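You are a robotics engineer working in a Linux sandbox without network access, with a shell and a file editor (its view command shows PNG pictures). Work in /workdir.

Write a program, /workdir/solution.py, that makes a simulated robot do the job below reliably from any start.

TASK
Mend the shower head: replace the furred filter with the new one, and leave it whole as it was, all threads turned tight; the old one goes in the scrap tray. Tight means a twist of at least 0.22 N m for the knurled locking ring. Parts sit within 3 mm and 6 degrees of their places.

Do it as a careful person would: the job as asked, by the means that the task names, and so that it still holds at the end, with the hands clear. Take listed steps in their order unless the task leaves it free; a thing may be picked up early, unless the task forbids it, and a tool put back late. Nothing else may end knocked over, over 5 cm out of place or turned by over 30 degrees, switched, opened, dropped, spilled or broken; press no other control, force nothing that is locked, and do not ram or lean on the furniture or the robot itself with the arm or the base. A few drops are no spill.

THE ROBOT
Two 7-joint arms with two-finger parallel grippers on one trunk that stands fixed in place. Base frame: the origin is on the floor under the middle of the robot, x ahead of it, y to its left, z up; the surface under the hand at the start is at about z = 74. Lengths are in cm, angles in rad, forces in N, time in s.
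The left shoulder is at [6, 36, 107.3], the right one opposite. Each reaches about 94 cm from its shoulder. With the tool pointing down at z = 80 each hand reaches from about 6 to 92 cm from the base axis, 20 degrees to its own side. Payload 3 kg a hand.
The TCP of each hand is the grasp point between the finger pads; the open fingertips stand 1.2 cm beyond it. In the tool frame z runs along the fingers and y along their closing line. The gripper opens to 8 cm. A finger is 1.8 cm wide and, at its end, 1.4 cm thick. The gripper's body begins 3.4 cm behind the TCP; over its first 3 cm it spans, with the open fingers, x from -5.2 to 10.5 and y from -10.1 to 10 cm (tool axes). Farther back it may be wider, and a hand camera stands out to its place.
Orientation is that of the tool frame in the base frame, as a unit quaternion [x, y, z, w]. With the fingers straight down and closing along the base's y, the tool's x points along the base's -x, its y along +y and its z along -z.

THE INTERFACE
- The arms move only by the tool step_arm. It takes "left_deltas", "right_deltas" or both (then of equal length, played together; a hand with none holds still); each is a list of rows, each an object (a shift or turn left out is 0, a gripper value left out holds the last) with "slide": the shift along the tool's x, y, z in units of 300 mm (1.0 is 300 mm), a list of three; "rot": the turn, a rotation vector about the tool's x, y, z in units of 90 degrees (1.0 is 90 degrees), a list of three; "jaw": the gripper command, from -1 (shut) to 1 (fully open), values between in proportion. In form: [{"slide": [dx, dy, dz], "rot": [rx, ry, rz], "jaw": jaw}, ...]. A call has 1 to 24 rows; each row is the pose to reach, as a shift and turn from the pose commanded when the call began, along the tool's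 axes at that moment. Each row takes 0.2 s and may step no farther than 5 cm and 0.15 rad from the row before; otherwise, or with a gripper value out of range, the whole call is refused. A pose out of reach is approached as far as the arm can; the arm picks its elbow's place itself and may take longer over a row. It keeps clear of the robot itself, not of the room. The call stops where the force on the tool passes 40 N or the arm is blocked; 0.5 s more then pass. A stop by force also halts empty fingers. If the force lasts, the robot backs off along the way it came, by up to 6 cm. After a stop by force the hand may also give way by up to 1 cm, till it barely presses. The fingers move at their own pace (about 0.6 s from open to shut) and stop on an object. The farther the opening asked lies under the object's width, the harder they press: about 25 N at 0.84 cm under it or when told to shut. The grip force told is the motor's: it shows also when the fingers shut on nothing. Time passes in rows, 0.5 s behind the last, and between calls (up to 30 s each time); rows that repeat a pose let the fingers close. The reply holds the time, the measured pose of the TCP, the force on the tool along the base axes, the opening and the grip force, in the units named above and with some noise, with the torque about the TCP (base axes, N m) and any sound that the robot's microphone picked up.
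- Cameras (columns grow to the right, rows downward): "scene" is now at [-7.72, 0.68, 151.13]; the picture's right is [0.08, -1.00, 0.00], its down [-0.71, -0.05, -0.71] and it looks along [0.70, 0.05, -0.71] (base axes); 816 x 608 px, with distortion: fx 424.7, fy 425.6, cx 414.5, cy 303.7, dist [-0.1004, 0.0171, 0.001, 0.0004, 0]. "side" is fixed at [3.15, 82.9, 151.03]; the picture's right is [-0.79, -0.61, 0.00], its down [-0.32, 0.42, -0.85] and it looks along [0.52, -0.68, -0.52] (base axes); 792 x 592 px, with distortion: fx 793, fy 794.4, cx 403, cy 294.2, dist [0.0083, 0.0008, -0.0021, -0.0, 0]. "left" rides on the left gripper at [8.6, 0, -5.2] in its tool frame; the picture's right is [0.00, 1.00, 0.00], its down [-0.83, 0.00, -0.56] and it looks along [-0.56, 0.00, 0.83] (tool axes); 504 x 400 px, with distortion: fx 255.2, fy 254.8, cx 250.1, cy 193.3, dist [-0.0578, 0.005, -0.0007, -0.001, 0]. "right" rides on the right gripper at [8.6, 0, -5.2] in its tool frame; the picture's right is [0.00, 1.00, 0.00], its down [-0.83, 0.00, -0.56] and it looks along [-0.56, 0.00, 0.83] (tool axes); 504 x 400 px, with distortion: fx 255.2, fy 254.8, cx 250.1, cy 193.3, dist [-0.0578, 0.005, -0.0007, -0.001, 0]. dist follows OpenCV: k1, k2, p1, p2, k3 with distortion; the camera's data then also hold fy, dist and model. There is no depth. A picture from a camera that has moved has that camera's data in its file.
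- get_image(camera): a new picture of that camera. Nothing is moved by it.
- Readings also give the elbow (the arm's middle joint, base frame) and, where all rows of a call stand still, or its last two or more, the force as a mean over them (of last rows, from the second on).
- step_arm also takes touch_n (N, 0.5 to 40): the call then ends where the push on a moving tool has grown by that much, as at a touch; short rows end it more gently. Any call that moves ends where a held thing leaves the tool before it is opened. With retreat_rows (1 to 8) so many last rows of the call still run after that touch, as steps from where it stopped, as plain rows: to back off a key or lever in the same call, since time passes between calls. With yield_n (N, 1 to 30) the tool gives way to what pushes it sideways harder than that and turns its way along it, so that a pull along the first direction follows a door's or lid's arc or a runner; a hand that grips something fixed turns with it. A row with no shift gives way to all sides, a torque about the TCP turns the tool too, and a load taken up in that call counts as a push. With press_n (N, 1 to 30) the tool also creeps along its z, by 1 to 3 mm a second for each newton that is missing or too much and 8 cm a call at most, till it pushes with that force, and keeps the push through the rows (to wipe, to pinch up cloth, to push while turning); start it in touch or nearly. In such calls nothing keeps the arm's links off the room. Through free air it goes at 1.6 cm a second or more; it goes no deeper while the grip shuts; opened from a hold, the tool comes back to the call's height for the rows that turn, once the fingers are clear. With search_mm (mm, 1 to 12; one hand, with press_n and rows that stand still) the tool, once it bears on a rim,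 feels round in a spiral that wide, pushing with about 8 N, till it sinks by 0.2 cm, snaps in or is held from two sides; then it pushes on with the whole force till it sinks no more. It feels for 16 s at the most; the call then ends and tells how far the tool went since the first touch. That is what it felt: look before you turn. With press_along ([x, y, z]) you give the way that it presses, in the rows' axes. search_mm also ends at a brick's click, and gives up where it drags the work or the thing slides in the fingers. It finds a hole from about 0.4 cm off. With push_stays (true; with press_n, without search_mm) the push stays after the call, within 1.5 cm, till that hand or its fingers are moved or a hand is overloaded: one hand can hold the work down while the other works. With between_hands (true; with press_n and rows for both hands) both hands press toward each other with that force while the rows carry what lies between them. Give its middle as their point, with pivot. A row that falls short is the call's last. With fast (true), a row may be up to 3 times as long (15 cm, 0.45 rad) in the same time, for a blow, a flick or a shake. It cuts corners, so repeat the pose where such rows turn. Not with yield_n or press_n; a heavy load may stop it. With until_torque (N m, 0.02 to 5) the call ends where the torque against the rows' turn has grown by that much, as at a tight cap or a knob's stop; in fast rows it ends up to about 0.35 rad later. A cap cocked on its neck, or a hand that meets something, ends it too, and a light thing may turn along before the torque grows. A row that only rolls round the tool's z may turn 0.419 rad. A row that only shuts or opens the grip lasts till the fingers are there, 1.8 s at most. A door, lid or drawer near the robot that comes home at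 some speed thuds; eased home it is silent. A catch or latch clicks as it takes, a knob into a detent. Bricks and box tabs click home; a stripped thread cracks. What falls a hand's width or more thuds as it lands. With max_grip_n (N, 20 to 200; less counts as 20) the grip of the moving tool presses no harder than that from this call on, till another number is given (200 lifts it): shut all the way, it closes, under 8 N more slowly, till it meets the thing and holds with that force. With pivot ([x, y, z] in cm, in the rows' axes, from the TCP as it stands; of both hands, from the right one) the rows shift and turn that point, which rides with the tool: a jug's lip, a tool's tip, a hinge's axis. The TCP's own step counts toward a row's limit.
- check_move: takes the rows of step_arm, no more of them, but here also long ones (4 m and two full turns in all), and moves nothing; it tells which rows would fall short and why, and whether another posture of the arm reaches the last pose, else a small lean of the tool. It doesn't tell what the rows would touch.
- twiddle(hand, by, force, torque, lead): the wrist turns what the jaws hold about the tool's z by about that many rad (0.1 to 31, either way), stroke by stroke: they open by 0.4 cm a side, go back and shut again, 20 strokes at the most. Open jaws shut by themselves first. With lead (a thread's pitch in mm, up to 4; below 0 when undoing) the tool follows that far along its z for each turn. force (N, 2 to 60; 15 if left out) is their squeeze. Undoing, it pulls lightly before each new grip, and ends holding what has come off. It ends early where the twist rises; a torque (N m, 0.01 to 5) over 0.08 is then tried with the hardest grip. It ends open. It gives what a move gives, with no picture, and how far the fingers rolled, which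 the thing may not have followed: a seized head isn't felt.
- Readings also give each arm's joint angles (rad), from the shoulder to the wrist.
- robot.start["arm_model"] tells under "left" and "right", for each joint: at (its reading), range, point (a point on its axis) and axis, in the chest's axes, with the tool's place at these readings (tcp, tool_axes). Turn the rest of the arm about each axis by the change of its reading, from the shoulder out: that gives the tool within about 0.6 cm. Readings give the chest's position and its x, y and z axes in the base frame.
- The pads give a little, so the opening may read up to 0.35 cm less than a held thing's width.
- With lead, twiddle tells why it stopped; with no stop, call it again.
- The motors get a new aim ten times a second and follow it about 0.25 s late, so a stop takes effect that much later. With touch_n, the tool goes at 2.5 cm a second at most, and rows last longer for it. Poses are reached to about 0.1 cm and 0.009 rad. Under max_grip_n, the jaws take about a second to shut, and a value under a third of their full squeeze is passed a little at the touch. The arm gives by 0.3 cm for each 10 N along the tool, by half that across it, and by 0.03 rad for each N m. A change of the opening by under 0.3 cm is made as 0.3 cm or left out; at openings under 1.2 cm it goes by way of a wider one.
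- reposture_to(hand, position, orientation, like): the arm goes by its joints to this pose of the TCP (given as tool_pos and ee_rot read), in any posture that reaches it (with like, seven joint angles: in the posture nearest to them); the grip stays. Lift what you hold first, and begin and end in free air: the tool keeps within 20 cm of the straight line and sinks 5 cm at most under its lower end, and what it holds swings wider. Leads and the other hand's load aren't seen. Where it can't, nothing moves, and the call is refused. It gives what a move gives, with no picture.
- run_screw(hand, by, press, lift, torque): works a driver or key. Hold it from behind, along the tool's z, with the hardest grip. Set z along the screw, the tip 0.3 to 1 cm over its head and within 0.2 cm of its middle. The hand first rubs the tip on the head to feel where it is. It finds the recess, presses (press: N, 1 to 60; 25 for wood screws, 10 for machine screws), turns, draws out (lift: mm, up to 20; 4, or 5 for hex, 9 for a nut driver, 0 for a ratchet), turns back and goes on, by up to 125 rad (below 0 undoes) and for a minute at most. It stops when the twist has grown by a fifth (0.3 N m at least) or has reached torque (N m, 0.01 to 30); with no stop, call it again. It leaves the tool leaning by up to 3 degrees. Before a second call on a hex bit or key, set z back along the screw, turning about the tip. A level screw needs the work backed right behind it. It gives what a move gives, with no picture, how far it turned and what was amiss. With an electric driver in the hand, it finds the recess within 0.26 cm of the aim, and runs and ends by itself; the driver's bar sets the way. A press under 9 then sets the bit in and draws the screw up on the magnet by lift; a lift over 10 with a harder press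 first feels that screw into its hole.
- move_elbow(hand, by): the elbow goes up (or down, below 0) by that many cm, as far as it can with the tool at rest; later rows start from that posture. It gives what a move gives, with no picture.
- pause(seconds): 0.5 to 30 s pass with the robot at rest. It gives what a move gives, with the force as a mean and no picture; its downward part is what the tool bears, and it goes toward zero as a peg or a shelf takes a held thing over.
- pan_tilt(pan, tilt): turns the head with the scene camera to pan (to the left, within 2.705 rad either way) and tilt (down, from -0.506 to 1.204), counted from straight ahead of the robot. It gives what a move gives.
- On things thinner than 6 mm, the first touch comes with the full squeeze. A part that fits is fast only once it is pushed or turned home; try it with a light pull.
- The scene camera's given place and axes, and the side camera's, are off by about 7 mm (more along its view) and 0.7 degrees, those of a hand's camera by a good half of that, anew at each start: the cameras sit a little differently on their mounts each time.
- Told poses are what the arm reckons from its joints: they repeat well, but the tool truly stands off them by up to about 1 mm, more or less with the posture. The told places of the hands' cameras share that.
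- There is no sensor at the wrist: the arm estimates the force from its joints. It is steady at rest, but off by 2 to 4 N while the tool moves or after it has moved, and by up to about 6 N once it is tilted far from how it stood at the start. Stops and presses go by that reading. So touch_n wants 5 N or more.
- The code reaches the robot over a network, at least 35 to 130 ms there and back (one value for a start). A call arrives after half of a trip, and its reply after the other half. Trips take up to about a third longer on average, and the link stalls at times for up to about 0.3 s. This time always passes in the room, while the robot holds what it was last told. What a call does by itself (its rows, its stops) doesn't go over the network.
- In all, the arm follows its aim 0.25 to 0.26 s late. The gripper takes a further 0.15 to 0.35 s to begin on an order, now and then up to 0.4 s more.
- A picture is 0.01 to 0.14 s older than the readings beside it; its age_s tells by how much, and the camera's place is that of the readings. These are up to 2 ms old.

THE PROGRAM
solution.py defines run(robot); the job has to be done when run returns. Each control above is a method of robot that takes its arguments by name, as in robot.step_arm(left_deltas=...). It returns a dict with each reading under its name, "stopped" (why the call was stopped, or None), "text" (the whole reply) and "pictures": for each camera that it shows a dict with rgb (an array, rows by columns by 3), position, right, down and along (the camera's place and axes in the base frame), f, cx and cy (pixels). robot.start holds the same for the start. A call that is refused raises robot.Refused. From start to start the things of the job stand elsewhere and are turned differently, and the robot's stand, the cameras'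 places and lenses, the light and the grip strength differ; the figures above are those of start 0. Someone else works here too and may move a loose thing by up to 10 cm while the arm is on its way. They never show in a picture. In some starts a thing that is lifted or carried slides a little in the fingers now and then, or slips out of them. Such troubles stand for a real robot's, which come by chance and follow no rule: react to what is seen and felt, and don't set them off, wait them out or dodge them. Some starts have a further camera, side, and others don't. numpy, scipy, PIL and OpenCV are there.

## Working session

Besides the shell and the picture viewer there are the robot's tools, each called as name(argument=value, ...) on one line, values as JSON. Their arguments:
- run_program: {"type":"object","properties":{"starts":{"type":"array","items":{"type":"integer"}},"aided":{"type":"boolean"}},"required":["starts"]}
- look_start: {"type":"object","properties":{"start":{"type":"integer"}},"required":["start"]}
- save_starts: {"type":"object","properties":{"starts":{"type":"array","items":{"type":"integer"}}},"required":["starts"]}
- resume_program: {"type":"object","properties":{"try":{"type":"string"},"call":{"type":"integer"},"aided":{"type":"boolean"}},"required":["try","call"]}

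Start 0 reads:
t: 0.0
left_tool_pos: [56.09, 35.69, 107.13]
left_ee_rot: [0.0, 1.0, 0.0, -0.001]
left_ft_force: [-0.2, 0.0, -0.3]
left_moment: [0.01, -0.01, 0.01]
left_gripper_width: 8.02
left_finger_force: 0.2
left_joint angles: [0.035, -0.136, -0.028, 2.227, -0.005, 1.052, 0.009]
left_elbow: [9.88, 36.1, 139.7]
right_tool_pos: [50.11, -22.58, 107.9]
right_ee_rot: [0.001, 1.0, 0.001, 0.001]
right_ft_force: [0.0, 0.0, 0.0]
right_moment: [0.0, 0.0, -0.01]
right_gripper_width: 8.02
right_finger_force: 0.0
right_joint angles: [0.147, -0.267, 0.141, 2.34, 0.044, 1.065, 0.262]
right_elbow: [5.31, -34.9, 139.88]
chest position: [0.0, 0.01, 107.3]
chest axes: [[1.0, -0.0004, 0.0], [0.0004, 1.0, 0.0], [0.0, 0.0, 1.0]]
head pan, tilt: [0.079, 0.785]
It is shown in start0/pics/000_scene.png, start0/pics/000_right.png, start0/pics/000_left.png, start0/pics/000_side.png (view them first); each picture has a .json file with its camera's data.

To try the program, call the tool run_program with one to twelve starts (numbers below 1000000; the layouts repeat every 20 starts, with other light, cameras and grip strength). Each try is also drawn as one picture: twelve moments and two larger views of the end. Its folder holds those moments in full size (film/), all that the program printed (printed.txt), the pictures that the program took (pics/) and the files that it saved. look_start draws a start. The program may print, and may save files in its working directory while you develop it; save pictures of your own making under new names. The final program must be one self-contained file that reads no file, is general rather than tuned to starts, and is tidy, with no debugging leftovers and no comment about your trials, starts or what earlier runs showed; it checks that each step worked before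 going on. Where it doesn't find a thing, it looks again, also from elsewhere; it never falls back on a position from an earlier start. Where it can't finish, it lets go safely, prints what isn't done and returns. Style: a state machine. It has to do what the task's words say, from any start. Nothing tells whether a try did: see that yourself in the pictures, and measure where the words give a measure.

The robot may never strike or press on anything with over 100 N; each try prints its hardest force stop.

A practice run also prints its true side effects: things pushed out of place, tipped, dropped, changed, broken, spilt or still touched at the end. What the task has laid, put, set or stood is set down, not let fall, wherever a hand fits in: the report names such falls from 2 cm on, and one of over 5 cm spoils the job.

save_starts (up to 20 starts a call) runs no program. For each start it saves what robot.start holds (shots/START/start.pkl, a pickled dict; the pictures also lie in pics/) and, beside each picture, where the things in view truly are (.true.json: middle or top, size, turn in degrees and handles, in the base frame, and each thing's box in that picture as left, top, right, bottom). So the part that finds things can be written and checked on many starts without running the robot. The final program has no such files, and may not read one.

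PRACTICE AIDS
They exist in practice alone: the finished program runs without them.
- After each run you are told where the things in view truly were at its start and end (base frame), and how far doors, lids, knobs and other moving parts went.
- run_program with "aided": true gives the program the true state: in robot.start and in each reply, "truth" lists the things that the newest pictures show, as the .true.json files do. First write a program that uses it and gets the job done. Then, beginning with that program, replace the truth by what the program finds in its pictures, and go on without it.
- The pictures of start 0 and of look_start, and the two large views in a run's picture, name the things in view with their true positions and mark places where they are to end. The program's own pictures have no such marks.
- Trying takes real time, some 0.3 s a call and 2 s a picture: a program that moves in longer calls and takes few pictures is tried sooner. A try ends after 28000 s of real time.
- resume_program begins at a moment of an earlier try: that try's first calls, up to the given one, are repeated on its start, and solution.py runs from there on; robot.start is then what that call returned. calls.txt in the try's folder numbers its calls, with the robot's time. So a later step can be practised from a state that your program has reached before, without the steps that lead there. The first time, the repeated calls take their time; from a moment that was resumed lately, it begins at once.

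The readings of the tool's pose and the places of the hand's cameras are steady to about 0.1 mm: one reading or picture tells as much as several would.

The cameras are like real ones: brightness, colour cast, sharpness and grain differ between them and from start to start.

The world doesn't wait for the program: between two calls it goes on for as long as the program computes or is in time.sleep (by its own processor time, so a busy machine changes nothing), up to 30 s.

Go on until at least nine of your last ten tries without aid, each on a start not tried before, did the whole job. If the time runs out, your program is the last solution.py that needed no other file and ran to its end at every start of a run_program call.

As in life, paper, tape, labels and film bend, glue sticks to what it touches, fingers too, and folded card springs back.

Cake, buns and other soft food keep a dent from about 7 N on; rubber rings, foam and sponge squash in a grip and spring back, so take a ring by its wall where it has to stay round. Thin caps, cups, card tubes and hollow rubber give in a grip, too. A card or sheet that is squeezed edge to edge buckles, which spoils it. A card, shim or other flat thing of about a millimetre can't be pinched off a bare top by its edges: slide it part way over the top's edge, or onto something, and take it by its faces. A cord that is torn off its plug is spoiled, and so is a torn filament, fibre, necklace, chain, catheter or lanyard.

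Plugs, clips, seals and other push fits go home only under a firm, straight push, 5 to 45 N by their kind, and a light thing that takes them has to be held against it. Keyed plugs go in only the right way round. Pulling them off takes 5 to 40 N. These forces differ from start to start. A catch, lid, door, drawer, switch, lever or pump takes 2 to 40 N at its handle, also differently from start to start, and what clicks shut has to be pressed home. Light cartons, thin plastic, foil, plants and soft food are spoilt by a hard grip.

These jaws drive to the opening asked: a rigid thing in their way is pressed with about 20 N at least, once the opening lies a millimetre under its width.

```bash
cd /workdir; ls -laR . | head -60; nproc; free -g; python3 -c "import cv2, numpy, scipy; print(cv2.__version__, numpy.__version__, scipy.__version__)"
```

```text
.:
total 16
drwxr-xr-x  4 agent agent 4096 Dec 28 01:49 .
drwxr-xr-x 22 root  root  4096 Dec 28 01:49 ..
drwxr-xr-x  2 agent agent 4096 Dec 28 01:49 pics
drwxr-xr-x  3 agent agent 4096 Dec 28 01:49 start0

./pics:
total 8
drwxr-xr-x 2 agent agent 4096 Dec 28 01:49 .
drwxr-xr-x 4 agent agent 4096 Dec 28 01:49 ..

./start0:
total 12
drwxr-xr-x 3 agent agent 4096 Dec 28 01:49 .
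drwxr-xr-x 4 agent agent 4096 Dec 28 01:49 ..
drwxr-xr-x 2 agent agent 4096 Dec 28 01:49 pics

./start0/pics:
total 1632
drwxr-xr-x 2 agent agent   4096 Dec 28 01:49 .
drwxr-xr-x 3 agent agent   4096 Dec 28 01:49 ..
-rw-r--r-- 1 agent agent    269 Jan  1  1970 000_left.json
-rw-r--r-- 1 agent agent 241609 Jan  1  1970 000_left.png
-rw-r--r-- 1 agent agent    273 Jan  1  1970 000_right.json
-rw-r--r-- 1 agent agent 222344 Jan  1  1970 000_right.png
-rw-r--r-- 1 agent agent    270 Jan  1  1970 000_scene.json
-rw-r--r-- 1 agent agent 620696 Jan  1  1970 000_scene.png
-rw-r--r-- 1 agent agent    271 Jan  1  1970 000_side.json
-rw-r--r-- 1 agent agent 556691 Jan  1  1970 000_side.png
2
               total        used        free      shared  buff/cache   available
Mem:               3           0           3           0           0           3
Swap:              0           0           0
4.12.0 2.3.5 1.16.1
```

View /workdir/start0/pics/000_scene.png

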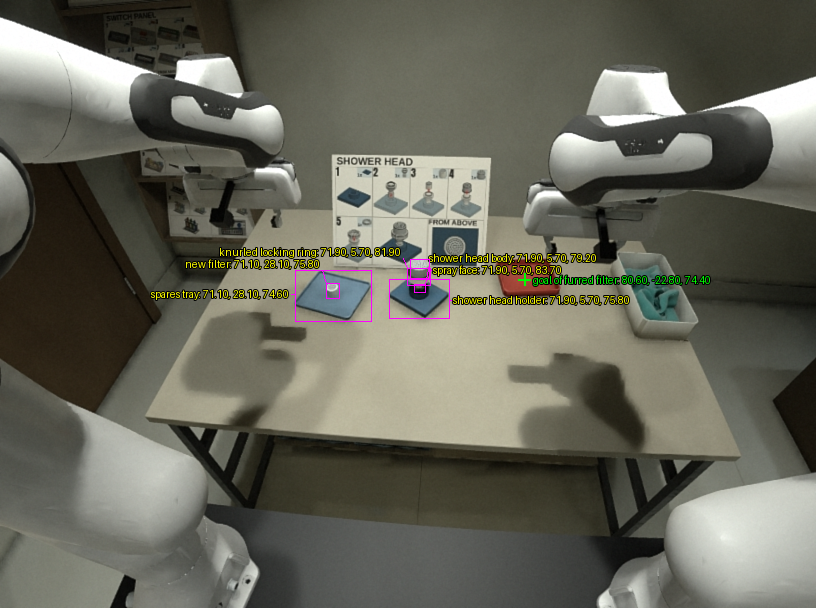

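View /workdir/start0/pics/000_right.png

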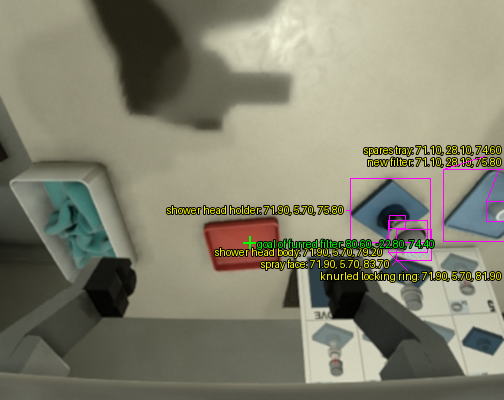

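View /workdir/start0/pics/000_left.png

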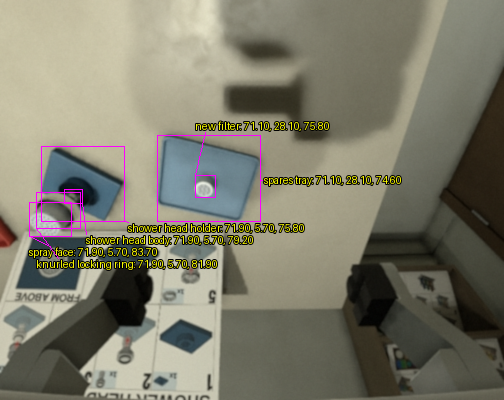

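View /workdir/start0/pics/000_side.png

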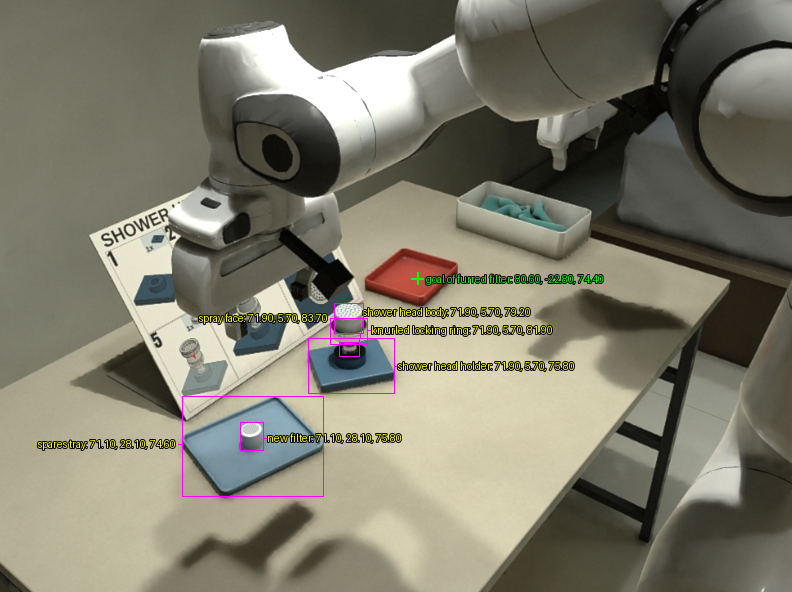

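save_starts(starts=[0,1,2,3,4,5,6,7,8,9,10,11,12,13,14,15,16,17,18,19])

```text
shots/0: start.pkl, pics/000_scene.true.json, pics/000_right.true.json, pics/000_left.true.json, pics/000_side.true.json
shots/1: start.pkl, pics/000_scene.true.json, pics/000_right.true.json, pics/000_left.true.json, pics/000_side.true.json
shots/2: start.pkl, pics/000_scene.true.json, pics/000_right.true.json, pics/000_left.true.json, pics/000_side.true.json
shots/3: start.pkl, pics/000_scene.true.json, pics/000_right.true.json, pics/000_left.true.json, pics/000_side.true.json
shots/4: start.pkl, pics/000_scene.true.json, pics/000_right.true.json, pics/000_left.true.json, pics/000_side.true.json
shots/5: start.pkl, pics/000_scene.true.json, pics/000_right.true.json, pics/000_left.true.json, pics/000_side.true.json
shots/6: start.pkl, pics/000_scene.true.json, pics/000_right.true.json, pics/000_left.true.json, pics/000_side.true.json
shots/7: start.pkl, pics/000_scene.true.json, pics/000_right.true.json, pics/000_left.true.json, pics/000_side.true.json
shots/8: start.pkl, pics/000_scene.true.json, pics/000_right.true.json, pics/000_left.true.json, pics/000_side.true.json
shots/9: start.pkl, pics/000_scene.true.json, pics/000_right.true.json, pics/000_left.true.json, pics/000_side.true.json
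shots/10: start.pkl, pics/000_scene.true.json, pics/000_right.true.json, pics/000_left.true.json, pics/000_side.true.json
shots/11: start.pkl, pics/000_scene.true.json, pics/000_right.true.json, pics/000_left.true.json, pics/000_side.true.json
shots/12: start.pkl, pics/000_scene.true.json, pics/000_right.true.json, pics/000_left.true.json, pics/000_side.true.json
shots/13: start.pkl, pics/000_scene.true.json, pics/000_right.true.json, pics/000_left.true.json, pics/000_side.true.json
shots/14: start.pkl, pics/000_scene.true.json, pics/000_right.true.json, pics/000_left.true.json, pics/000_side.true.json
shots/15: start.pkl, pics/000_scene.true.json, pics/000_right.true.json, pics/000_left.true.json, pics/000_side.true.json
shots/16: start.pkl, pics/000_scene.true.json, pics/000_right.true.json, pics/000_left.true.json, pics/000_side.true.json
shots/17: start.pkl, pics/000_scene.true.json, pics/000_right.true.json, pics/000_left.true.json, pics/000_side.true.json
shots/18: start.pkl, pics/000_scene.true.json, pics/000_right.true.json, pics/000_left.true.json, pics/000_side.true.json
shots/19: start.pkl, pics/000_scene.true.json, pics/000_right.true.json, pics/000_left.true.json, pics/000_side.true.json
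```

```bash
cd /workdir; cat start0/pics/*.json
```

```text
{"position": [47.5, 35.61, 112.36], "right": [0.0003, 1.0, -0.0012], "down": [0.827, 0.0005, 0.5622], "along": [0.5622, -0.0012, -0.827], "f": 255.2, "cx": 250.1, "cy": 193.3, "fy": 254.8, "dist": [-0.0578, 0.005, -0.0007, -0.001, 0], "model": "radial", "age_s": 0.033}{"position": [41.49, -22.55, 113.06], "right": [0.0021, 1.0, 0.0004], "down": [0.8261, -0.0019, 0.5636], "along": [0.5636, -0.0008, -0.8261], "f": 255.2, "cx": 250.1, "cy": 193.3, "fy": 254.8, "dist": [-0.0578, 0.005, -0.0007, -0.001, 0], "model": "radial", "age_s": 0.026}{"position": [-7.72, 0.68, 151.13], "right": [0.0773, -0.997, 0.0], "down": [-0.7051, -0.0546, -0.707], "along": [0.7049, 0.0546, -0.7072], "f": 424.7, "cx": 414.5, "cy": 303.7, "fy": 425.6, "dist": [-0.1004, 0.0171, 0.001, 0.0004, 0], "model": "radial", "age_s": 0.046}{"position": [3.15, 82.9, 151.03], "right": [-0.7936, -0.6084, 0.0], "down": [-0.3182, 0.4151, -0.8523], "along": [0.5185, -0.6764, -0.5231], "f": 793.0, "cx": 403.0, "cy": 294.2, "fy": 794.4, "dist": [0.0083, 0.0008, -0.0021, -0.0, 0], "model": "radial", "age_s": 0.099}
```

```bash
cd /workdir; cat shots/0/pics/000_scene.true.json; echo; python3 -c "
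import pickle
s=pickle.load(open('shots/0/start.pkl','rb'))
for k,v in s.items():
    if k=='pictures':
        for c,p in v.items(): print(c,{a:(b if a!='rgb' else b.shape) for a,b in p.items()})
    else: print(k,v)
"
```

```text
{"time_s": 0.0, "things": [{"name": "shower head holder", "centre": [71.9, 5.7, 75.8], "size": [12.0, 10.0, 3.6], "yaw": -125.0, "tilt": 0, "foot_top_z": [74.0, 77.6], "box": [389, 279, 449, 318]}, {"name": "shower head body", "centre": [71.9, 5.7, 79.2], "size": [4.9, 4.9, 6.8], "yaw": -125.0, "tilt": 0, "foot_top_z": [75.8, 82.6], "box": [414, 284, 425, 292]}, {"name": "new filter", "centre": [71.1, 28.1, 75.8], "size": [3.0, 3.0, 2.8], "yaw": -105.0, "tilt": 0, "foot_top_z": [74.4, 77.2], "box": [326, 283, 339, 298]}, {"name": "spray face", "centre": [71.9, 5.7, 83.7], "size": [4.9, 4.9, 3.4], "yaw": -125.0, "tilt": 0, "foot_top_z": [82.0, 85.4], "box": [410, 259, 429, 278]}, {"name": "knurled locking ring", "centre": [71.9, 5.7, 81.9], "size": [5.8, 5.8, 1.7], "yaw": -125.0, "tilt": 0, "foot_top_z": [81.1, 82.8], "box": [407, 268, 430, 285]}, {"name": "scrap tray", "top": [80.6, -22.8, 74.4], "size": [14.2, 12.2], "yaw": -83.0}, {"name": "spares tray", "centre": [71.1, 28.1, 74.6], "size": [16.0, 14.0, 1.2], "yaw": -105.0, "tilt": 0, "foot_top_z": [74.0, 75.2], "box": [295, 270, 371, 321]}]}
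stopped None
text t: 0.0
left_tool_pos: [56.09, 35.69, 107.13]
left_ee_rot: [0.0, 1.0, 0.0, -0.001]
left_ft_force: [-0.2, 0.0, -0.3]
left_moment: [0.01, -0.01, 0.01]
left_gripper_width: 8.02
left_finger_force: 0.2
left_joint angles: [0.035, -0.136, -0.028, 2.227, -0.005, 1.052, 0.009]
left_elbow: [9.88, 36.1, 139.7]
right_tool_pos: [50.11, -22.58, 107.9]
right_ee_rot: [0.001, 1.0, 0.001, 0.001]
right_ft_force: [0.0, 0.0, 0.0]
right_moment: [0.0, 0.0, -0.01]
right_gripper_width: 8.02
right_finger_force: 0.0
right_joint angles: [0.147, -0.267, 0.141, 2.34, 0.044, 1.065, 0.262]
right_elbow: [5.31, -34.9, 139.88]
chest position: [0.0, 0.01, 107.3]
chest axes: [[1.0, -0.0004, 0.0], [0.0004, 1.0, 0.0], [0.0, 0.0, 1.0]]
head pan, tilt: [0.079, 0.785]
t 0.0
left_tool_pos [56.09, 35.69, 107.13]
left_ee_rot [0.0, 1.0, 0.0, -0.001]
left_ft_force [-0.2, 0.0, -0.3]
left_moment [0.01, -0.01, 0.01]
left_gripper_width 8.02
left_finger_force 0.2
left_joint angles [0.035, -0.136, -0.028, 2.227, -0.005, 1.052, 0.009]
left_elbow [9.88, 36.1, 139.7]
right_tool_pos [50.11, -22.58, 107.9]
right_ee_rot [0.001, 1.0, 0.001, 0.001]
right_ft_force [0.0, 0.0, 0.0]
right_moment [0.0, 0.0, -0.01]
right_gripper_width 8.02
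right_finger_force 0.0
right_joint angles [0.147, -0.267, 0.141, 2.34, 0.044, 1.065, 0.262]
right_elbow [5.31, -34.9, 139.88]
chest position [0.0, 0.01, 107.3]
chest axes [[1.0, -0.0004, 0.0], [0.0004, 1.0, 0.0], [0.0, 0.0, 1.0]]
head pan, tilt [0.079, 0.785]
scene {'position': array([ -7.72,   0.68, 151.13]), 'right': array([ 0.0773, -0.997 ,  0.    ]), 'down': array([-0.7051, -0.0546, -0.707 ]), 'along': array([ 0.7049,  0.0546, -0.7072]), 'f': 424.7, 'cx': 414.5, 'cy': 303.7, 'fy': 425.6, 'dist': array([-0.1004,  0.0171,  0.001 ,  0.0004,  0.    ]), 'model': 'radial', 'age_s': 0.046, 'rgb': (608, 816, 3)}
right {'position': array([ 41.49, -22.55, 113.06]), 'right': array([2.1e-03, 1.0e+00, 4.0e-04]), 'down': array([ 0.8261, -0.0019,  0.5636]), 'along': array([ 5.636e-01, -8.000e-04, -8.261e-01]), 'f': 255.2, 'cx': 250.1, 'cy': 193.3, 'fy': 254.8, 'dist': array([-0.0578,  0.005 , -0.0007, -0.001 ,  0.    ]), 'model': 'radial', 'age_s': 0.026, 'rgb': (400, 504, 3)}
left {'position': array([ 47.5 ,  35.61, 112.36]), 'right': array([ 3.0e-04,  1.0e+00, -1.2e-03]), 'down': array([8.270e-01, 5.000e-04, 5.622e-01]), 'along': array([ 0.5622, -0.0012, -0.827 ]), 'f': 255.2, 'cx': 250.1, 'cy': 193.3, 'fy': 254.8, 'dist': array([-0.0578,  0.005 , -0.0007, -0.001 ,  0.    ]), 'model': 'radial', 'age_s': 0.033, 'rgb': (400, 504, 3)}
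side {'position': array([  3.15,  82.9 , 151.03]), 'right': array([-0.7936, -0.6084,  0.    ]), 'down': array([-0.3182,  0.4151, -0.8523]), 'along': array([ 0.5185, -0.6764, -0.5231]), 'f': 793.0, 'cx': 403.0, 'cy': 294.2, 'fy': 794.4, 'dist': array([ 0.0083,  0.0008, -0.0021, -0.    ,  0.    ]), 'model': 'radial', 'age_s': 0.099, 'rgb': (592, 792, 3)}
arm_model {'left': {'at': [0.03421, -0.13666, -0.02775, 2.22634, -0.00436, 1.05278, 0.0089], 'range': [[-2.86234, 2.86234], [-1.72788, 1.72788], [-2.86234, 2.86234], [0.10472, 3.03687], [-2.86234, 2.86234], [-0.57596, 3.12414], [-3.64774, 2.07694]], 'point': [[6.0, 36.0, 0.0], [6.0, 36.0, 0.0], [1.7, 36.15, 31.31], [9.87, 36.1, 32.43], [47.3, 35.8, 20.55], [47.3, 35.8, 20.55], [56.09, 35.72, 9.84]], 'axis': [[0.0, 0.0, -1.0], [0.0342, 0.9994, 0.0], [0.1362, -0.0047, -0.9907], [0.0067, 1.0, -0.0038], [-0.8683, 0.0077, 0.4959], [0.0089, 1.0, 0.0], [0.0009, -0.0001, 1.0]], 'slides': [False, False, False, False, False, False, False], 'tcp': [56.09, 35.72, -0.16], 'tool_axes': [[-1.0, 0.0001, 0.0009], [0.0001, 1.0, 0.0001], [-0.0009, 0.0001, -1.0]]}, 'right': {'at': [0.14608, -0.26773, 0.1412, 2.34049, 0.04416, 1.06517, 0.2625], 'range': [[-2.86234, 2.86234], [-1.72788, 1.72788], [-2.86234, 2.86234], [0.10472, 3.03687], [-2.86234, 2.86234], [-0.57596, 3.12414], [-3.64774, 2.07694]], 'point': [[6.0, -36.0, 0.0], [6.0, -36.0, 0.0], [-2.27, -37.22, 30.47], [5.36, -34.92, 32.63], [41.59, -24.85, 21.3], [41.59, -24.85, 21.3], [50.1, -22.56, 10.61]], 'axis': [[0.0, 0.0, 1.0], [-0.1455, 0.9894, 0.0], [-0.2617, -0.0385, 0.9644], [-0.2784, 0.9598, -0.0372], [0.8457, 0.2266, -0.4831], [-0.258, 0.9662, 0.0014], [0.001, 0.0017, -1.0]], 'slides': [False, False, False, False, False, False, False], 'tcp': [50.11, -22.55, 0.61], 'tool_axes': [[-1.0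, 0.0016, -0.001], [0.0016, 1.0, 0.0018], [0.001, 0.0017, -1.0]]}}
```

```bash
cd /workdir; python3 -c "
import json,pickle
for i in range(20):
    s=pickle.load(open(f'shots/{i}/start.pkl','rb'))
    d={}
    for c in ['scene','left','right','side']:
        t=json.load(open(f'shots/{i}/pics/000_{c}.true.json'))
        print(i,c,str(t)[:0],end='')
    print()
    print(i,list(s['pictures']),s['left_tool_pos'],s['right_tool_pos'],s['chest position'])
"
```

```text
0 scene 0 left 0 right 0 side 
0 ['scene', 'right', 'left', 'side'] [56.09, 35.69, 107.13] [50.11, -22.58, 107.9] [0.0, 0.01, 107.3]
1 scene 1 left 1 right 1 side 
1 ['scene', 'right', 'left', 'side'] [46.06, 24.91, 106.82] [50.07, -21.33, 104.15] [-0.01, 0.01, 107.29]
2 scene 2 left 2 right 2 side 
2 ['scene', 'right', 'left', 'side'] [53.57, 31.53, 102.43] [61.67, -24.65, 109.49] [0.01, -0.01, 107.3]
3 scene 3 left 3 right 3 side 
3 ['scene', 'right', 'left', 'side'] [62.36, 16.27, 108.58] [62.8, -30.08, 103.73] [-0.01, -0.01, 107.31]
4 scene 4 left 4 right 4 side 
4 ['scene', 'right', 'left', 'side'] [51.39, 17.22, 104.16] [54.13, -24.26, 104.26] [-0.01, -0.0, 107.3]
5 scene 5 left 5 right 5 side 
5 ['scene', 'right', 'left', 'side'] [52.03, 25.15, 102.48] [50.09, -15.53, 104.28] [0.02, 0.01, 107.29]
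6 scene 6 left 6 right 6 side 
6 ['scene', 'right', 'left', 'side'] [60.34, 26.72, 101.47] [48.83, -21.04, 105.03] [-0.01, -0.0, 107.3]
7 scene 7 left 7 right 7 side 
7 ['scene', 'right', 'left', 'side'] [62.55, 22.74, 100.34] [47.61, -20.9, 107.96] [-0.0, -0.0, 107.32]
8 scene 8 left 8 right 8 side 
8 ['scene', 'right', 'left', 'side'] [40.91, 4.07, 107.61] [57.27, -35.78, 109.36] [0.0, 0.01, 107.3]
9 scene 9 left 9 right 9 side 
9 ['scene', 'right', 'left', 'side'] [54.78, 22.49, 101.51] [56.49, -27.27, 109.26] [-0.0, -0.01, 107.31]
10 scene 10 left 10 right 10 side 
10 ['scene', 'right', 'left', 'side'] [52.94, 26.22, 105.76] [59.84, -16.02, 106.51] [-0.01, 0.01, 107.29]
11 scene 11 left 11 right 11 side 
11 ['scene', 'right', 'left', 'side'] [65.69, 20.19, 103.37] [49.98, -25.62, 110.93] [0.01, -0.01, 107.3]
12 scene 12 left 12 right 12 side 
12 ['scene', 'right', 'left', 'side'] [57.21, 29.65, 100.41] [66.05, -11.66, 102.31] [0.0, 0.01, 107.3]
13 scene 13 left 13 right 13 side 
13 ['scene', 'right', 'left', 'side'] [54.91, 16.73, 100.85] [53.41, -29.46, 107.63] [0.01, 0.0, 107.28]
14 scene 14 left 14 right 14 side 
14 ['scene', 'right', 'left', 'side'] [60.27, 28.64, 106.57] [50.98, -22.38, 104.11] [0.01, -0.02, 107.3]
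15 scene 15 left 15 right 15 side 
15 ['scene', 'right', 'left', 'side'] [56.6, 17.71, 109.57] [50.52, -24.43, 106.79] [0.02, -0.0, 107.3]
16 scene 16 left 16 right 16 side 
16 ['scene', 'right', 'left', 'side'] [58.39, 15.57, 101.99] [47.27, -27.06, 110.17] [-0.0, -0.01, 107.3]
17 scene 17 left 17 right 17 side 
17 ['scene', 'right', 'left', 'side'] [59.0, 19.78, 101.65] [49.94, -26.61, 103.91] [0.0, -0.01, 107.31]
18 scene 18 left 18 right 18 side 
18 ['scene', 'right', 'left', 'side'] [58.75, 33.16, 100.34] [54.91, -21.15, 102.66] [0.01, -0.0, 107.31]
19 scene 19 left 19 right 19 side 
19 ['scene', 'right', 'left', 'side'] [61.59, 24.46, 102.5] [61.75, -31.1, 105.56] [-0.01, 0.01, 107.31]
```

```bash
cd /workdir; mkdir -p dev; cat > dev/tab.py <<'E'
import json,pickle
for i in range(20):
    d={}
    for c in ['scene','left','right','side']:
        t=json.load(open(f'shots/{i}/pics/000_{c}.true.json'))
        for th in t['things']: d[th['name']]=th
    print('--',i)
    for k,v in d.items():
        print('   ',k[:22].ljust(22),v.get('centre',v.get('top')),v['size'],v['yaw'],v.get('foot_top_z'))
E
python3 dev/tab.py
```

```text
-- 0
    shower head holder     [71.9, 5.7, 75.8] [12.0, 10.0, 3.6] -125.0 [74.0, 77.6]
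    shower head body       [71.9, 5.7, 79.2] [4.9, 4.9, 6.8] -125.0 [75.8, 82.6]
    new filter             [71.1, 28.1, 75.8] [3.0, 3.0, 2.8] -105.0 [74.4, 77.2]
    spray face             [71.9, 5.7, 83.7] [4.9, 4.9, 3.4] -125.0 [82.0, 85.4]
    knurled locking ring   [71.9, 5.7, 81.9] [5.8, 5.8, 1.7] -125.0 [81.1, 82.8]
    scrap tray             [80.6, -22.8, 74.4] [14.2, 12.2] -83.0 None
    spares tray            [71.1, 28.1, 74.6] [16.0, 14.0, 1.2] -105.0 [74.0, 75.2]
-- 1
    shower head holder     [68.8, 4.0, 75.8] [12.0, 10.0, 3.6] -139.0 [74.0, 77.6]
    shower head body       [68.8, 4.0, 79.2] [4.9, 4.9, 6.8] -139.0 [75.8, 82.6]
    new filter             [66.8, 28.7, 75.8] [3.0, 3.0, 2.8] -82.0 [74.4, 77.2]
    spray face             [68.8, 4.0, 83.7] [4.9, 4.9, 3.4] -139.0 [82.0, 85.4]
    knurled locking ring   [68.8, 4.0, 81.9] [5.8, 5.8, 1.7] -139.0 [81.1, 82.8]
    scrap tray             [70.7, -28.5, 75.2] [15.0, 13.0, 2.5] -89.0 [74.0, 76.5]
    spares tray            [66.8, 28.7, 74.6] [16.0, 14.0, 1.2] -82.0 [74.0, 75.2]
-- 2
    shower head holder     [71.2, 4.0, 75.8] [12.0, 10.0, 3.6] -73.0 [74.0, 77.6]
    shower head body       [71.2, 4.0, 79.2] [4.9, 4.9, 6.8] -73.0 [75.8, 82.6]
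    new filter             [68.0, 31.2, 75.8] [3.0, 3.0, 2.8] -88.0 [74.4, 77.2]
    spray face             [71.2, 4.0, 83.7] [4.9, 4.9, 3.4] -73.0 [82.0, 85.4]
    knurled locking ring   [71.2, 4.0, 81.9] [5.8, 5.8, 1.7] -73.0 [81.1, 82.8]
    scrap tray             [72.0, -19.4, 75.2] [15.0, 13.0, 2.5] -101.0 [74.0, 76.5]
    spares tray            [68.0, 31.2, 74.6] [16.0, 14.0, 1.2] -88.0 [74.0, 75.2]Traceback (most recent call last):
  File "/workdir/dev/tab.py", line 9, in <module>
    print('   ',k[:22].ljust(22),v.get('centre',v.get('top')),v['size'],v['yaw'],v.get('foot_top_z'))
                                                              ~^^^^^^^^
KeyError: 'size'
```

```bash
cd /workdir; cat > dev/m.py <<'E'
import pickle,cv2,numpy as np
ims=[]
for i in range(20):
    s=pickle.load(open(f'shots/{i}/start.pkl','rb'))
    im=s['pictures']['scene']['rgb'][:,:,::-1]
    print(i,im.shape,s['pictures']['left']['rgb'].shape,s['pictures']['left']['f'],s['pictures']['scene']['f'],s['head pan, tilt'] if 'head pan, tilt' in s else '')
    im=cv2.resize(im,(816,608))[110:430,130:730]
    im=im.copy();cv2.putText(im,str(i),(5,25),0,0.9,(0,255,255),2)
    ims.append(im)
for k in range(2):
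    sub=ims[k*10:k*10+10]+[np.zeros_like(ims[0])]*2
    cv2.imwrite(f'dev/scenes{k}.png',np.vstack([np.hstack(sub[j*3:j*3+3]) for j in range(4)]))
s=pickle.load(open('shots/0/start.pkl','rb'))
cv2.imwrite('dev/a.png',cv2.resize(s['pictures']['scene']['rgb'][140:330,280:580,::-1],None,fx=5,fy=5,interpolation=cv2.INTER_CUBIC))
cv2.imwrite('dev/b.png',cv2.resize(s['pictures']['side']['rgb'][200:500,80:480,::-1],None,fx=4,fy=4,interpolation=cv2.INTER_CUBIC))
E
python3 dev/m.py
```

```text
0 (608, 816, 3) (400, 504, 3) 255.2 424.7 [0.079, 0.785]
1 (608, 816, 3) (400, 504, 3) 255.2 404.9 [0.01, 0.768]
2 (608, 816, 3) (400, 504, 3) 255.2 415.6 [0.096, 0.789]
3 (608, 816, 3) (400, 504, 3) 255.2 441.2 [-0.195, 0.813]
4 (608, 816, 3) (400, 504, 3) 255.2 468.6 [-0.131, 0.812]
5 (608, 816, 3) (400, 504, 3) 255.2 378.7 [0.023, 0.829]
6 (608, 816, 3) (400, 504, 3) 255.2 472.6 [-0.213, 1.019]
7 (608, 816, 3) (400, 504, 3) 255.2 437.8 [-0.101, 0.775]
8 (608, 816, 3) (400, 504, 3) 255.2 450.0 [-0.136, 0.848]
9 (608, 816, 3) (400, 504, 3) 255.2 397.1 [0.08, 0.838]
10 (608, 816, 3) (400, 504, 3) 255.2 366.3 [0.054, 0.855]
11 (608, 816, 3) (400, 504, 3) 255.2 449.9 [-0.075, 0.824]
12 (608, 816, 3) (400, 504, 3) 255.2 446.5 [-0.026, 0.822]
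13 (608, 816, 3) (400, 504, 3) 255.2 413.3 [-0.155, 0.846]
14 (608, 816, 3) (400, 504, 3) 255.2 468.4 [0.024, 0.808]
15 (608, 816, 3) (400, 504, 3) 255.2 383.4 [-0.255, 0.862]
16 (608, 816, 3) (400, 504, 3) 255.2 378.6 [0.056, 0.871]
17 (608, 816, 3) (400, 504, 3) 255.2 422.8 [-0.084, 0.78]
18 (608, 816, 3) (400, 504, 3) 255.2 386.8 [0.033, 0.756]
19 (608, 816, 3) (400, 504, 3) 255.2 395.0 [-0.033, 0.84]
```

```bash
cd /workdir; cat > dev/tab.py <<'E'
import json,pickle
for i in range(20):
    d={}
    for c in ['scene','left','right','side']:
        t=json.load(open(f'shots/{i}/pics/000_{c}.true.json'))
        for th in t['things']:
            if th['name'] not in d or len(th)>len(d[th['name']]): d[th['name']]=th
    print('--',i,end=' ')
    for k,v in d.items():
        if k in('shower head body','spray face'): continue
        print(k[:11],v.get('centre',v.get('top')),v.get('yaw'), v.get('size') if 'ring' in k or 'filter' in k else '',end=' | ')
    print()
E
python3 dev/tab.py
```

```text
-- 0 shower head [71.9, 5.7, 75.8] -125.0  | new filter [71.1, 28.1, 75.8] -105.0 [3.0, 3.0, 2.8] | knurled loc [71.9, 5.7, 81.9] -125.0 [5.8, 5.8, 1.7] | scrap tray [80.6, -22.8, 74.4] -83.0  | spares tray [71.1, 28.1, 74.6] -105.0  | 
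-- 1 shower head [68.8, 4.0, 75.8] -139.0  | new filter [66.8, 28.7, 75.8] -82.0 [3.0, 3.0, 2.8] | knurled loc [68.8, 4.0, 81.9] -139.0 [5.8, 5.8, 1.7] | scrap tray [70.7, -28.5, 75.2] -89.0  | spares tray [66.8, 28.7, 74.6] -82.0  | 
-- 2 shower head [71.2, 4.0, 75.8] -73.0  | new filter [68.0, 31.2, 75.8] -88.0 [3.0, 3.0, 2.8] | knurled loc [71.2, 4.0, 81.9] -73.0 [5.8, 5.8, 1.7] | scrap tray [72.0, -19.4, 75.2] -101.0  | spares tray [68.0, 31.2, 74.6] -88.0  | guest towel [74.4, -48.5, 76.4] None  | laundry tub [74.5, -48.7, 77.2] -90.0  | 
-- 3 shower head [63.7, -4.2, 75.8] -97.0  | new filter [62.6, 16.6, 75.8] -74.0 [3.0, 3.0, 2.8] | knurled loc [63.7, -4.2, 81.9] -97.0 [5.8, 5.8, 1.7] | scrap tray [68.0, -33.5, 75.2] -73.0  | spares tray [62.6, 16.6, 74.6] -74.0  | guest towel [69.4, -58.5, 76.4] None  | laundry tub [69.5, -58.7, 77.2] -90.0  | shower head [90.8, -0.9, 87.3] -83.0  | 
-- 4 shower head [67.8, 0.5, 75.8] -115.0  | new filter [60.0, 22.2, 75.8] -72.0 [3.0, 3.0, 2.8] | knurled loc [67.8, 0.5, 81.9] -115.0 [5.8, 5.8, 1.7] | scrap tray [65.0, -31.3, 75.2] -71.0  | spares tray [60.0, 22.2, 74.6] -72.0  | 
-- 5 shower head [52.7, 0.4, 75.8] -89.0  | new filter [64.7, 32.9, 75.8] -60.0 [3.0, 3.0, 2.8] | knurled loc [52.7, 0.4, 81.9] -89.0 [5.8, 5.8, 1.7] | scrap tray [69.6, -22.7, 75.2] -76.0  | spares tray [64.7, 32.9, 74.6] -60.0  | 
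-- 6 shower head [57.4, -3.8, 75.8] -123.0  | new filter [60.6, 24.4, 75.8] -67.0 [3.0, 3.0, 2.8] | knurled loc [57.4, -3.8, 81.9] -123.0 [5.8, 5.8, 1.7] | scrap tray [62.0, -24.6, 75.2] -78.0  | spares tray [60.6, 24.4, 74.6] -67.0  | 
-- 7 shower head [66.2, 0.1, 75.8] -82.0  | new filter [72.9, 17.5, 75.8] -89.0 [3.0, 3.0, 2.8] | knurled loc [66.2, 0.1, 81.9] -82.0 [5.8, 5.8, 1.7] | scrap tray [71.5, -32.9, 75.2] -116.0  | spares tray [72.9, 17.5, 74.6] -89.0  | 
-- 8 shower head [56.8, -13.3, 75.8] -120.0  | new filter [59.8, 13.7, 75.8] -77.0 [3.0, 3.0, 2.8] | knurled loc [56.8, -13.3, 81.9] -120.0 [5.8, 5.8, 1.7] | scrap tray [60.4, -36.7, 75.2] -97.0  | spares tray [59.8, 13.7, 74.6] -77.0  | guest towel [64.4, -63.5, 76.4] None  | laundry tub [64.5, -63.7, 77.2] -90.0  | 
-- 9 shower head [65.8, -2.8, 75.8] -107.0  | new filter [63.0, 29.7, 75.8] -116.0 [3.0, 3.0, 2.8] | knurled loc [65.8, -2.8, 81.9] -107.0 [5.8, 5.8, 1.7] | scrap tray [58.8, -20.8, 75.2] -108.0  | spares tray [63.0, 29.7, 74.6] -116.0  | shower head [87.9, 11.3, 87.3] -89.0  | guest towel [64.4, -48.5, 76.4] None  | laundry tub [64.5, -48.7, 77.2] -90.0  | 
-- 10 shower head [62.9, 4.9, 75.8] -65.0  | new filter [58.0, 25.9, 75.8] -73.0 [3.0, 3.0, 2.8] | knurled loc [62.9, 4.9, 81.9] -65.0 [5.8, 5.8, 1.7] | scrap tray [58.2, -20.9, 75.2] -53.0  | spares tray [58.0, 25.9, 74.6] -73.0  | shower head [87.7, -6.0, 87.3] -94.0  | 
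-- 11 shower head [59.2, -4.7, 75.8] -102.0  | new filter [57.8, 18.1, 75.8] -60.0 [3.0, 3.0, 2.8] | knurled loc [59.2, -4.7, 81.9] -102.0 [5.8, 5.8, 1.7] | scrap tray [57.3, -24.0, 75.2] -94.0  | spares tray [57.8, 18.1, 74.6] -60.0  | shower head [85.5, -2.5, 87.3] -92.0  | 
-- 12 shower head [61.1, 12.4, 75.8] -84.0  | new filter [58.9, 31.9, 75.8] -80.0 [3.0, 3.0, 2.8] | knurled loc [61.1, 12.4, 81.9] -84.0 [5.8, 5.8, 1.7] | scrap tray [62.9, -19.6, 75.2] -109.0  | spares tray [58.9, 31.9, 74.6] -80.0  | shower head [86.4, -1.8, 87.3] -80.0  | 
-- 13 shower head [53.3, -6.9, 75.8] -115.0  | new filter [60.5, 18.7, 75.8] -113.0 [3.0, 3.0, 2.8] | knurled loc [53.3, -6.9, 81.9] -115.0 [5.8, 5.8, 1.7] | scrap tray [69.0, -29.6, 75.2] -85.0  | spares tray [60.5, 18.7, 74.6] -113.0  | shower head [85.5, 6.3, 87.3] -92.0  | guest towel [64.4, -58.5, 76.4] None  | laundry tub [64.5, -58.7, 77.2] -90.0  | 
-- 14 shower head [65.8, 1.4, 75.8] -90.0  | new filter [61.1, 29.2, 75.8] -99.0 [3.0, 3.0, 2.8] | knurled loc [65.8, 1.4, 81.9] -90.0 [5.8, 5.8, 1.7] | scrap tray [63.1, -17.8, 75.2] -66.0  | spares tray [61.1, 29.2, 74.6] -99.0  | guest towel [64.4, -48.5, 76.4] None  | laundry tub [64.5, -48.7, 77.2] -90.0  | shower head [84.4, -5.5, 87.3] -93.0  | 
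-- 15 shower head [54.6, -4.7, 75.8] -126.0  | new filter [63.2, 16.2, 75.8] -87.0 [3.0, 3.0, 2.8] | knurled loc [54.6, -4.7, 81.9] -126.0 [5.8, 5.8, 1.7] | scrap tray [57.4, -32.8, 75.2] -57.0  | spares tray [63.2, 16.2, 74.6] -87.0  | shower head [88.7, -20.5, 87.3] -85.0  | 
-- 16 shower head [58.2, -6.3, 75.8] -19.0  | new filter [63.0, 27.4, 75.8] -82.0 [3.0, 3.0, 2.8] | knurled loc [58.2, -6.3, 81.9] -19.0 [5.8, 5.8, 1.7] | scrap tray [57.7, -25.1, 75.2] -117.0  | spares tray [63.0, 27.4, 74.6] -82.0  | shower head [88.9, -10.6, 87.3] -93.0  | 
-- 17 shower head [69.4, -3.0, 75.8] -142.0  | new filter [63.6, 26.3, 75.8] -91.0 [3.0, 3.0, 2.8] | knurled loc [69.4, -3.0, 81.9] -142.0 [5.8, 5.8, 1.7] | scrap tray [68.9, -27.5, 75.2] -86.0  | spares tray [63.6, 26.3, 74.6] -91.0  | shower head [89.4, -0.1, 87.3] -90.0  | guest towel [64.4, -53.5, 76.4] None  | laundry tub [64.5, -53.7, 77.2] -90.0  | 
-- 18 shower head [77.8, 1.8, 75.8] -121.0  | new filter [69.5, 24.3, 75.8] -106.0 [3.0, 3.0, 2.8] | knurled loc [77.8, 1.8, 81.9] -121.0 [5.8, 5.8, 1.7] | scrap tray [68.2, -17.2, 75.2] -88.0  | spares tray [69.5, 24.3, 74.6] -106.0  | 
-- 19 shower head [59.5, 0.0, 75.8] -137.0  | new filter [63.7, 27.7, 75.8] -86.0 [3.0, 3.0, 2.8] | knurled loc [59.5, 0.0, 81.9] -137.0 [5.8, 5.8, 1.7] | scrap tray [57.7, -26.4, 75.2] -70.0  | spares tray [63.7, 27.7, 74.6] -86.0  | guest towel [64.4, -53.5, 76.4] None  | laundry tub [64.5, -53.7, 77.2] -90.0  | shower head [89.4, 4.8, 87.3] -86.0  | 
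```

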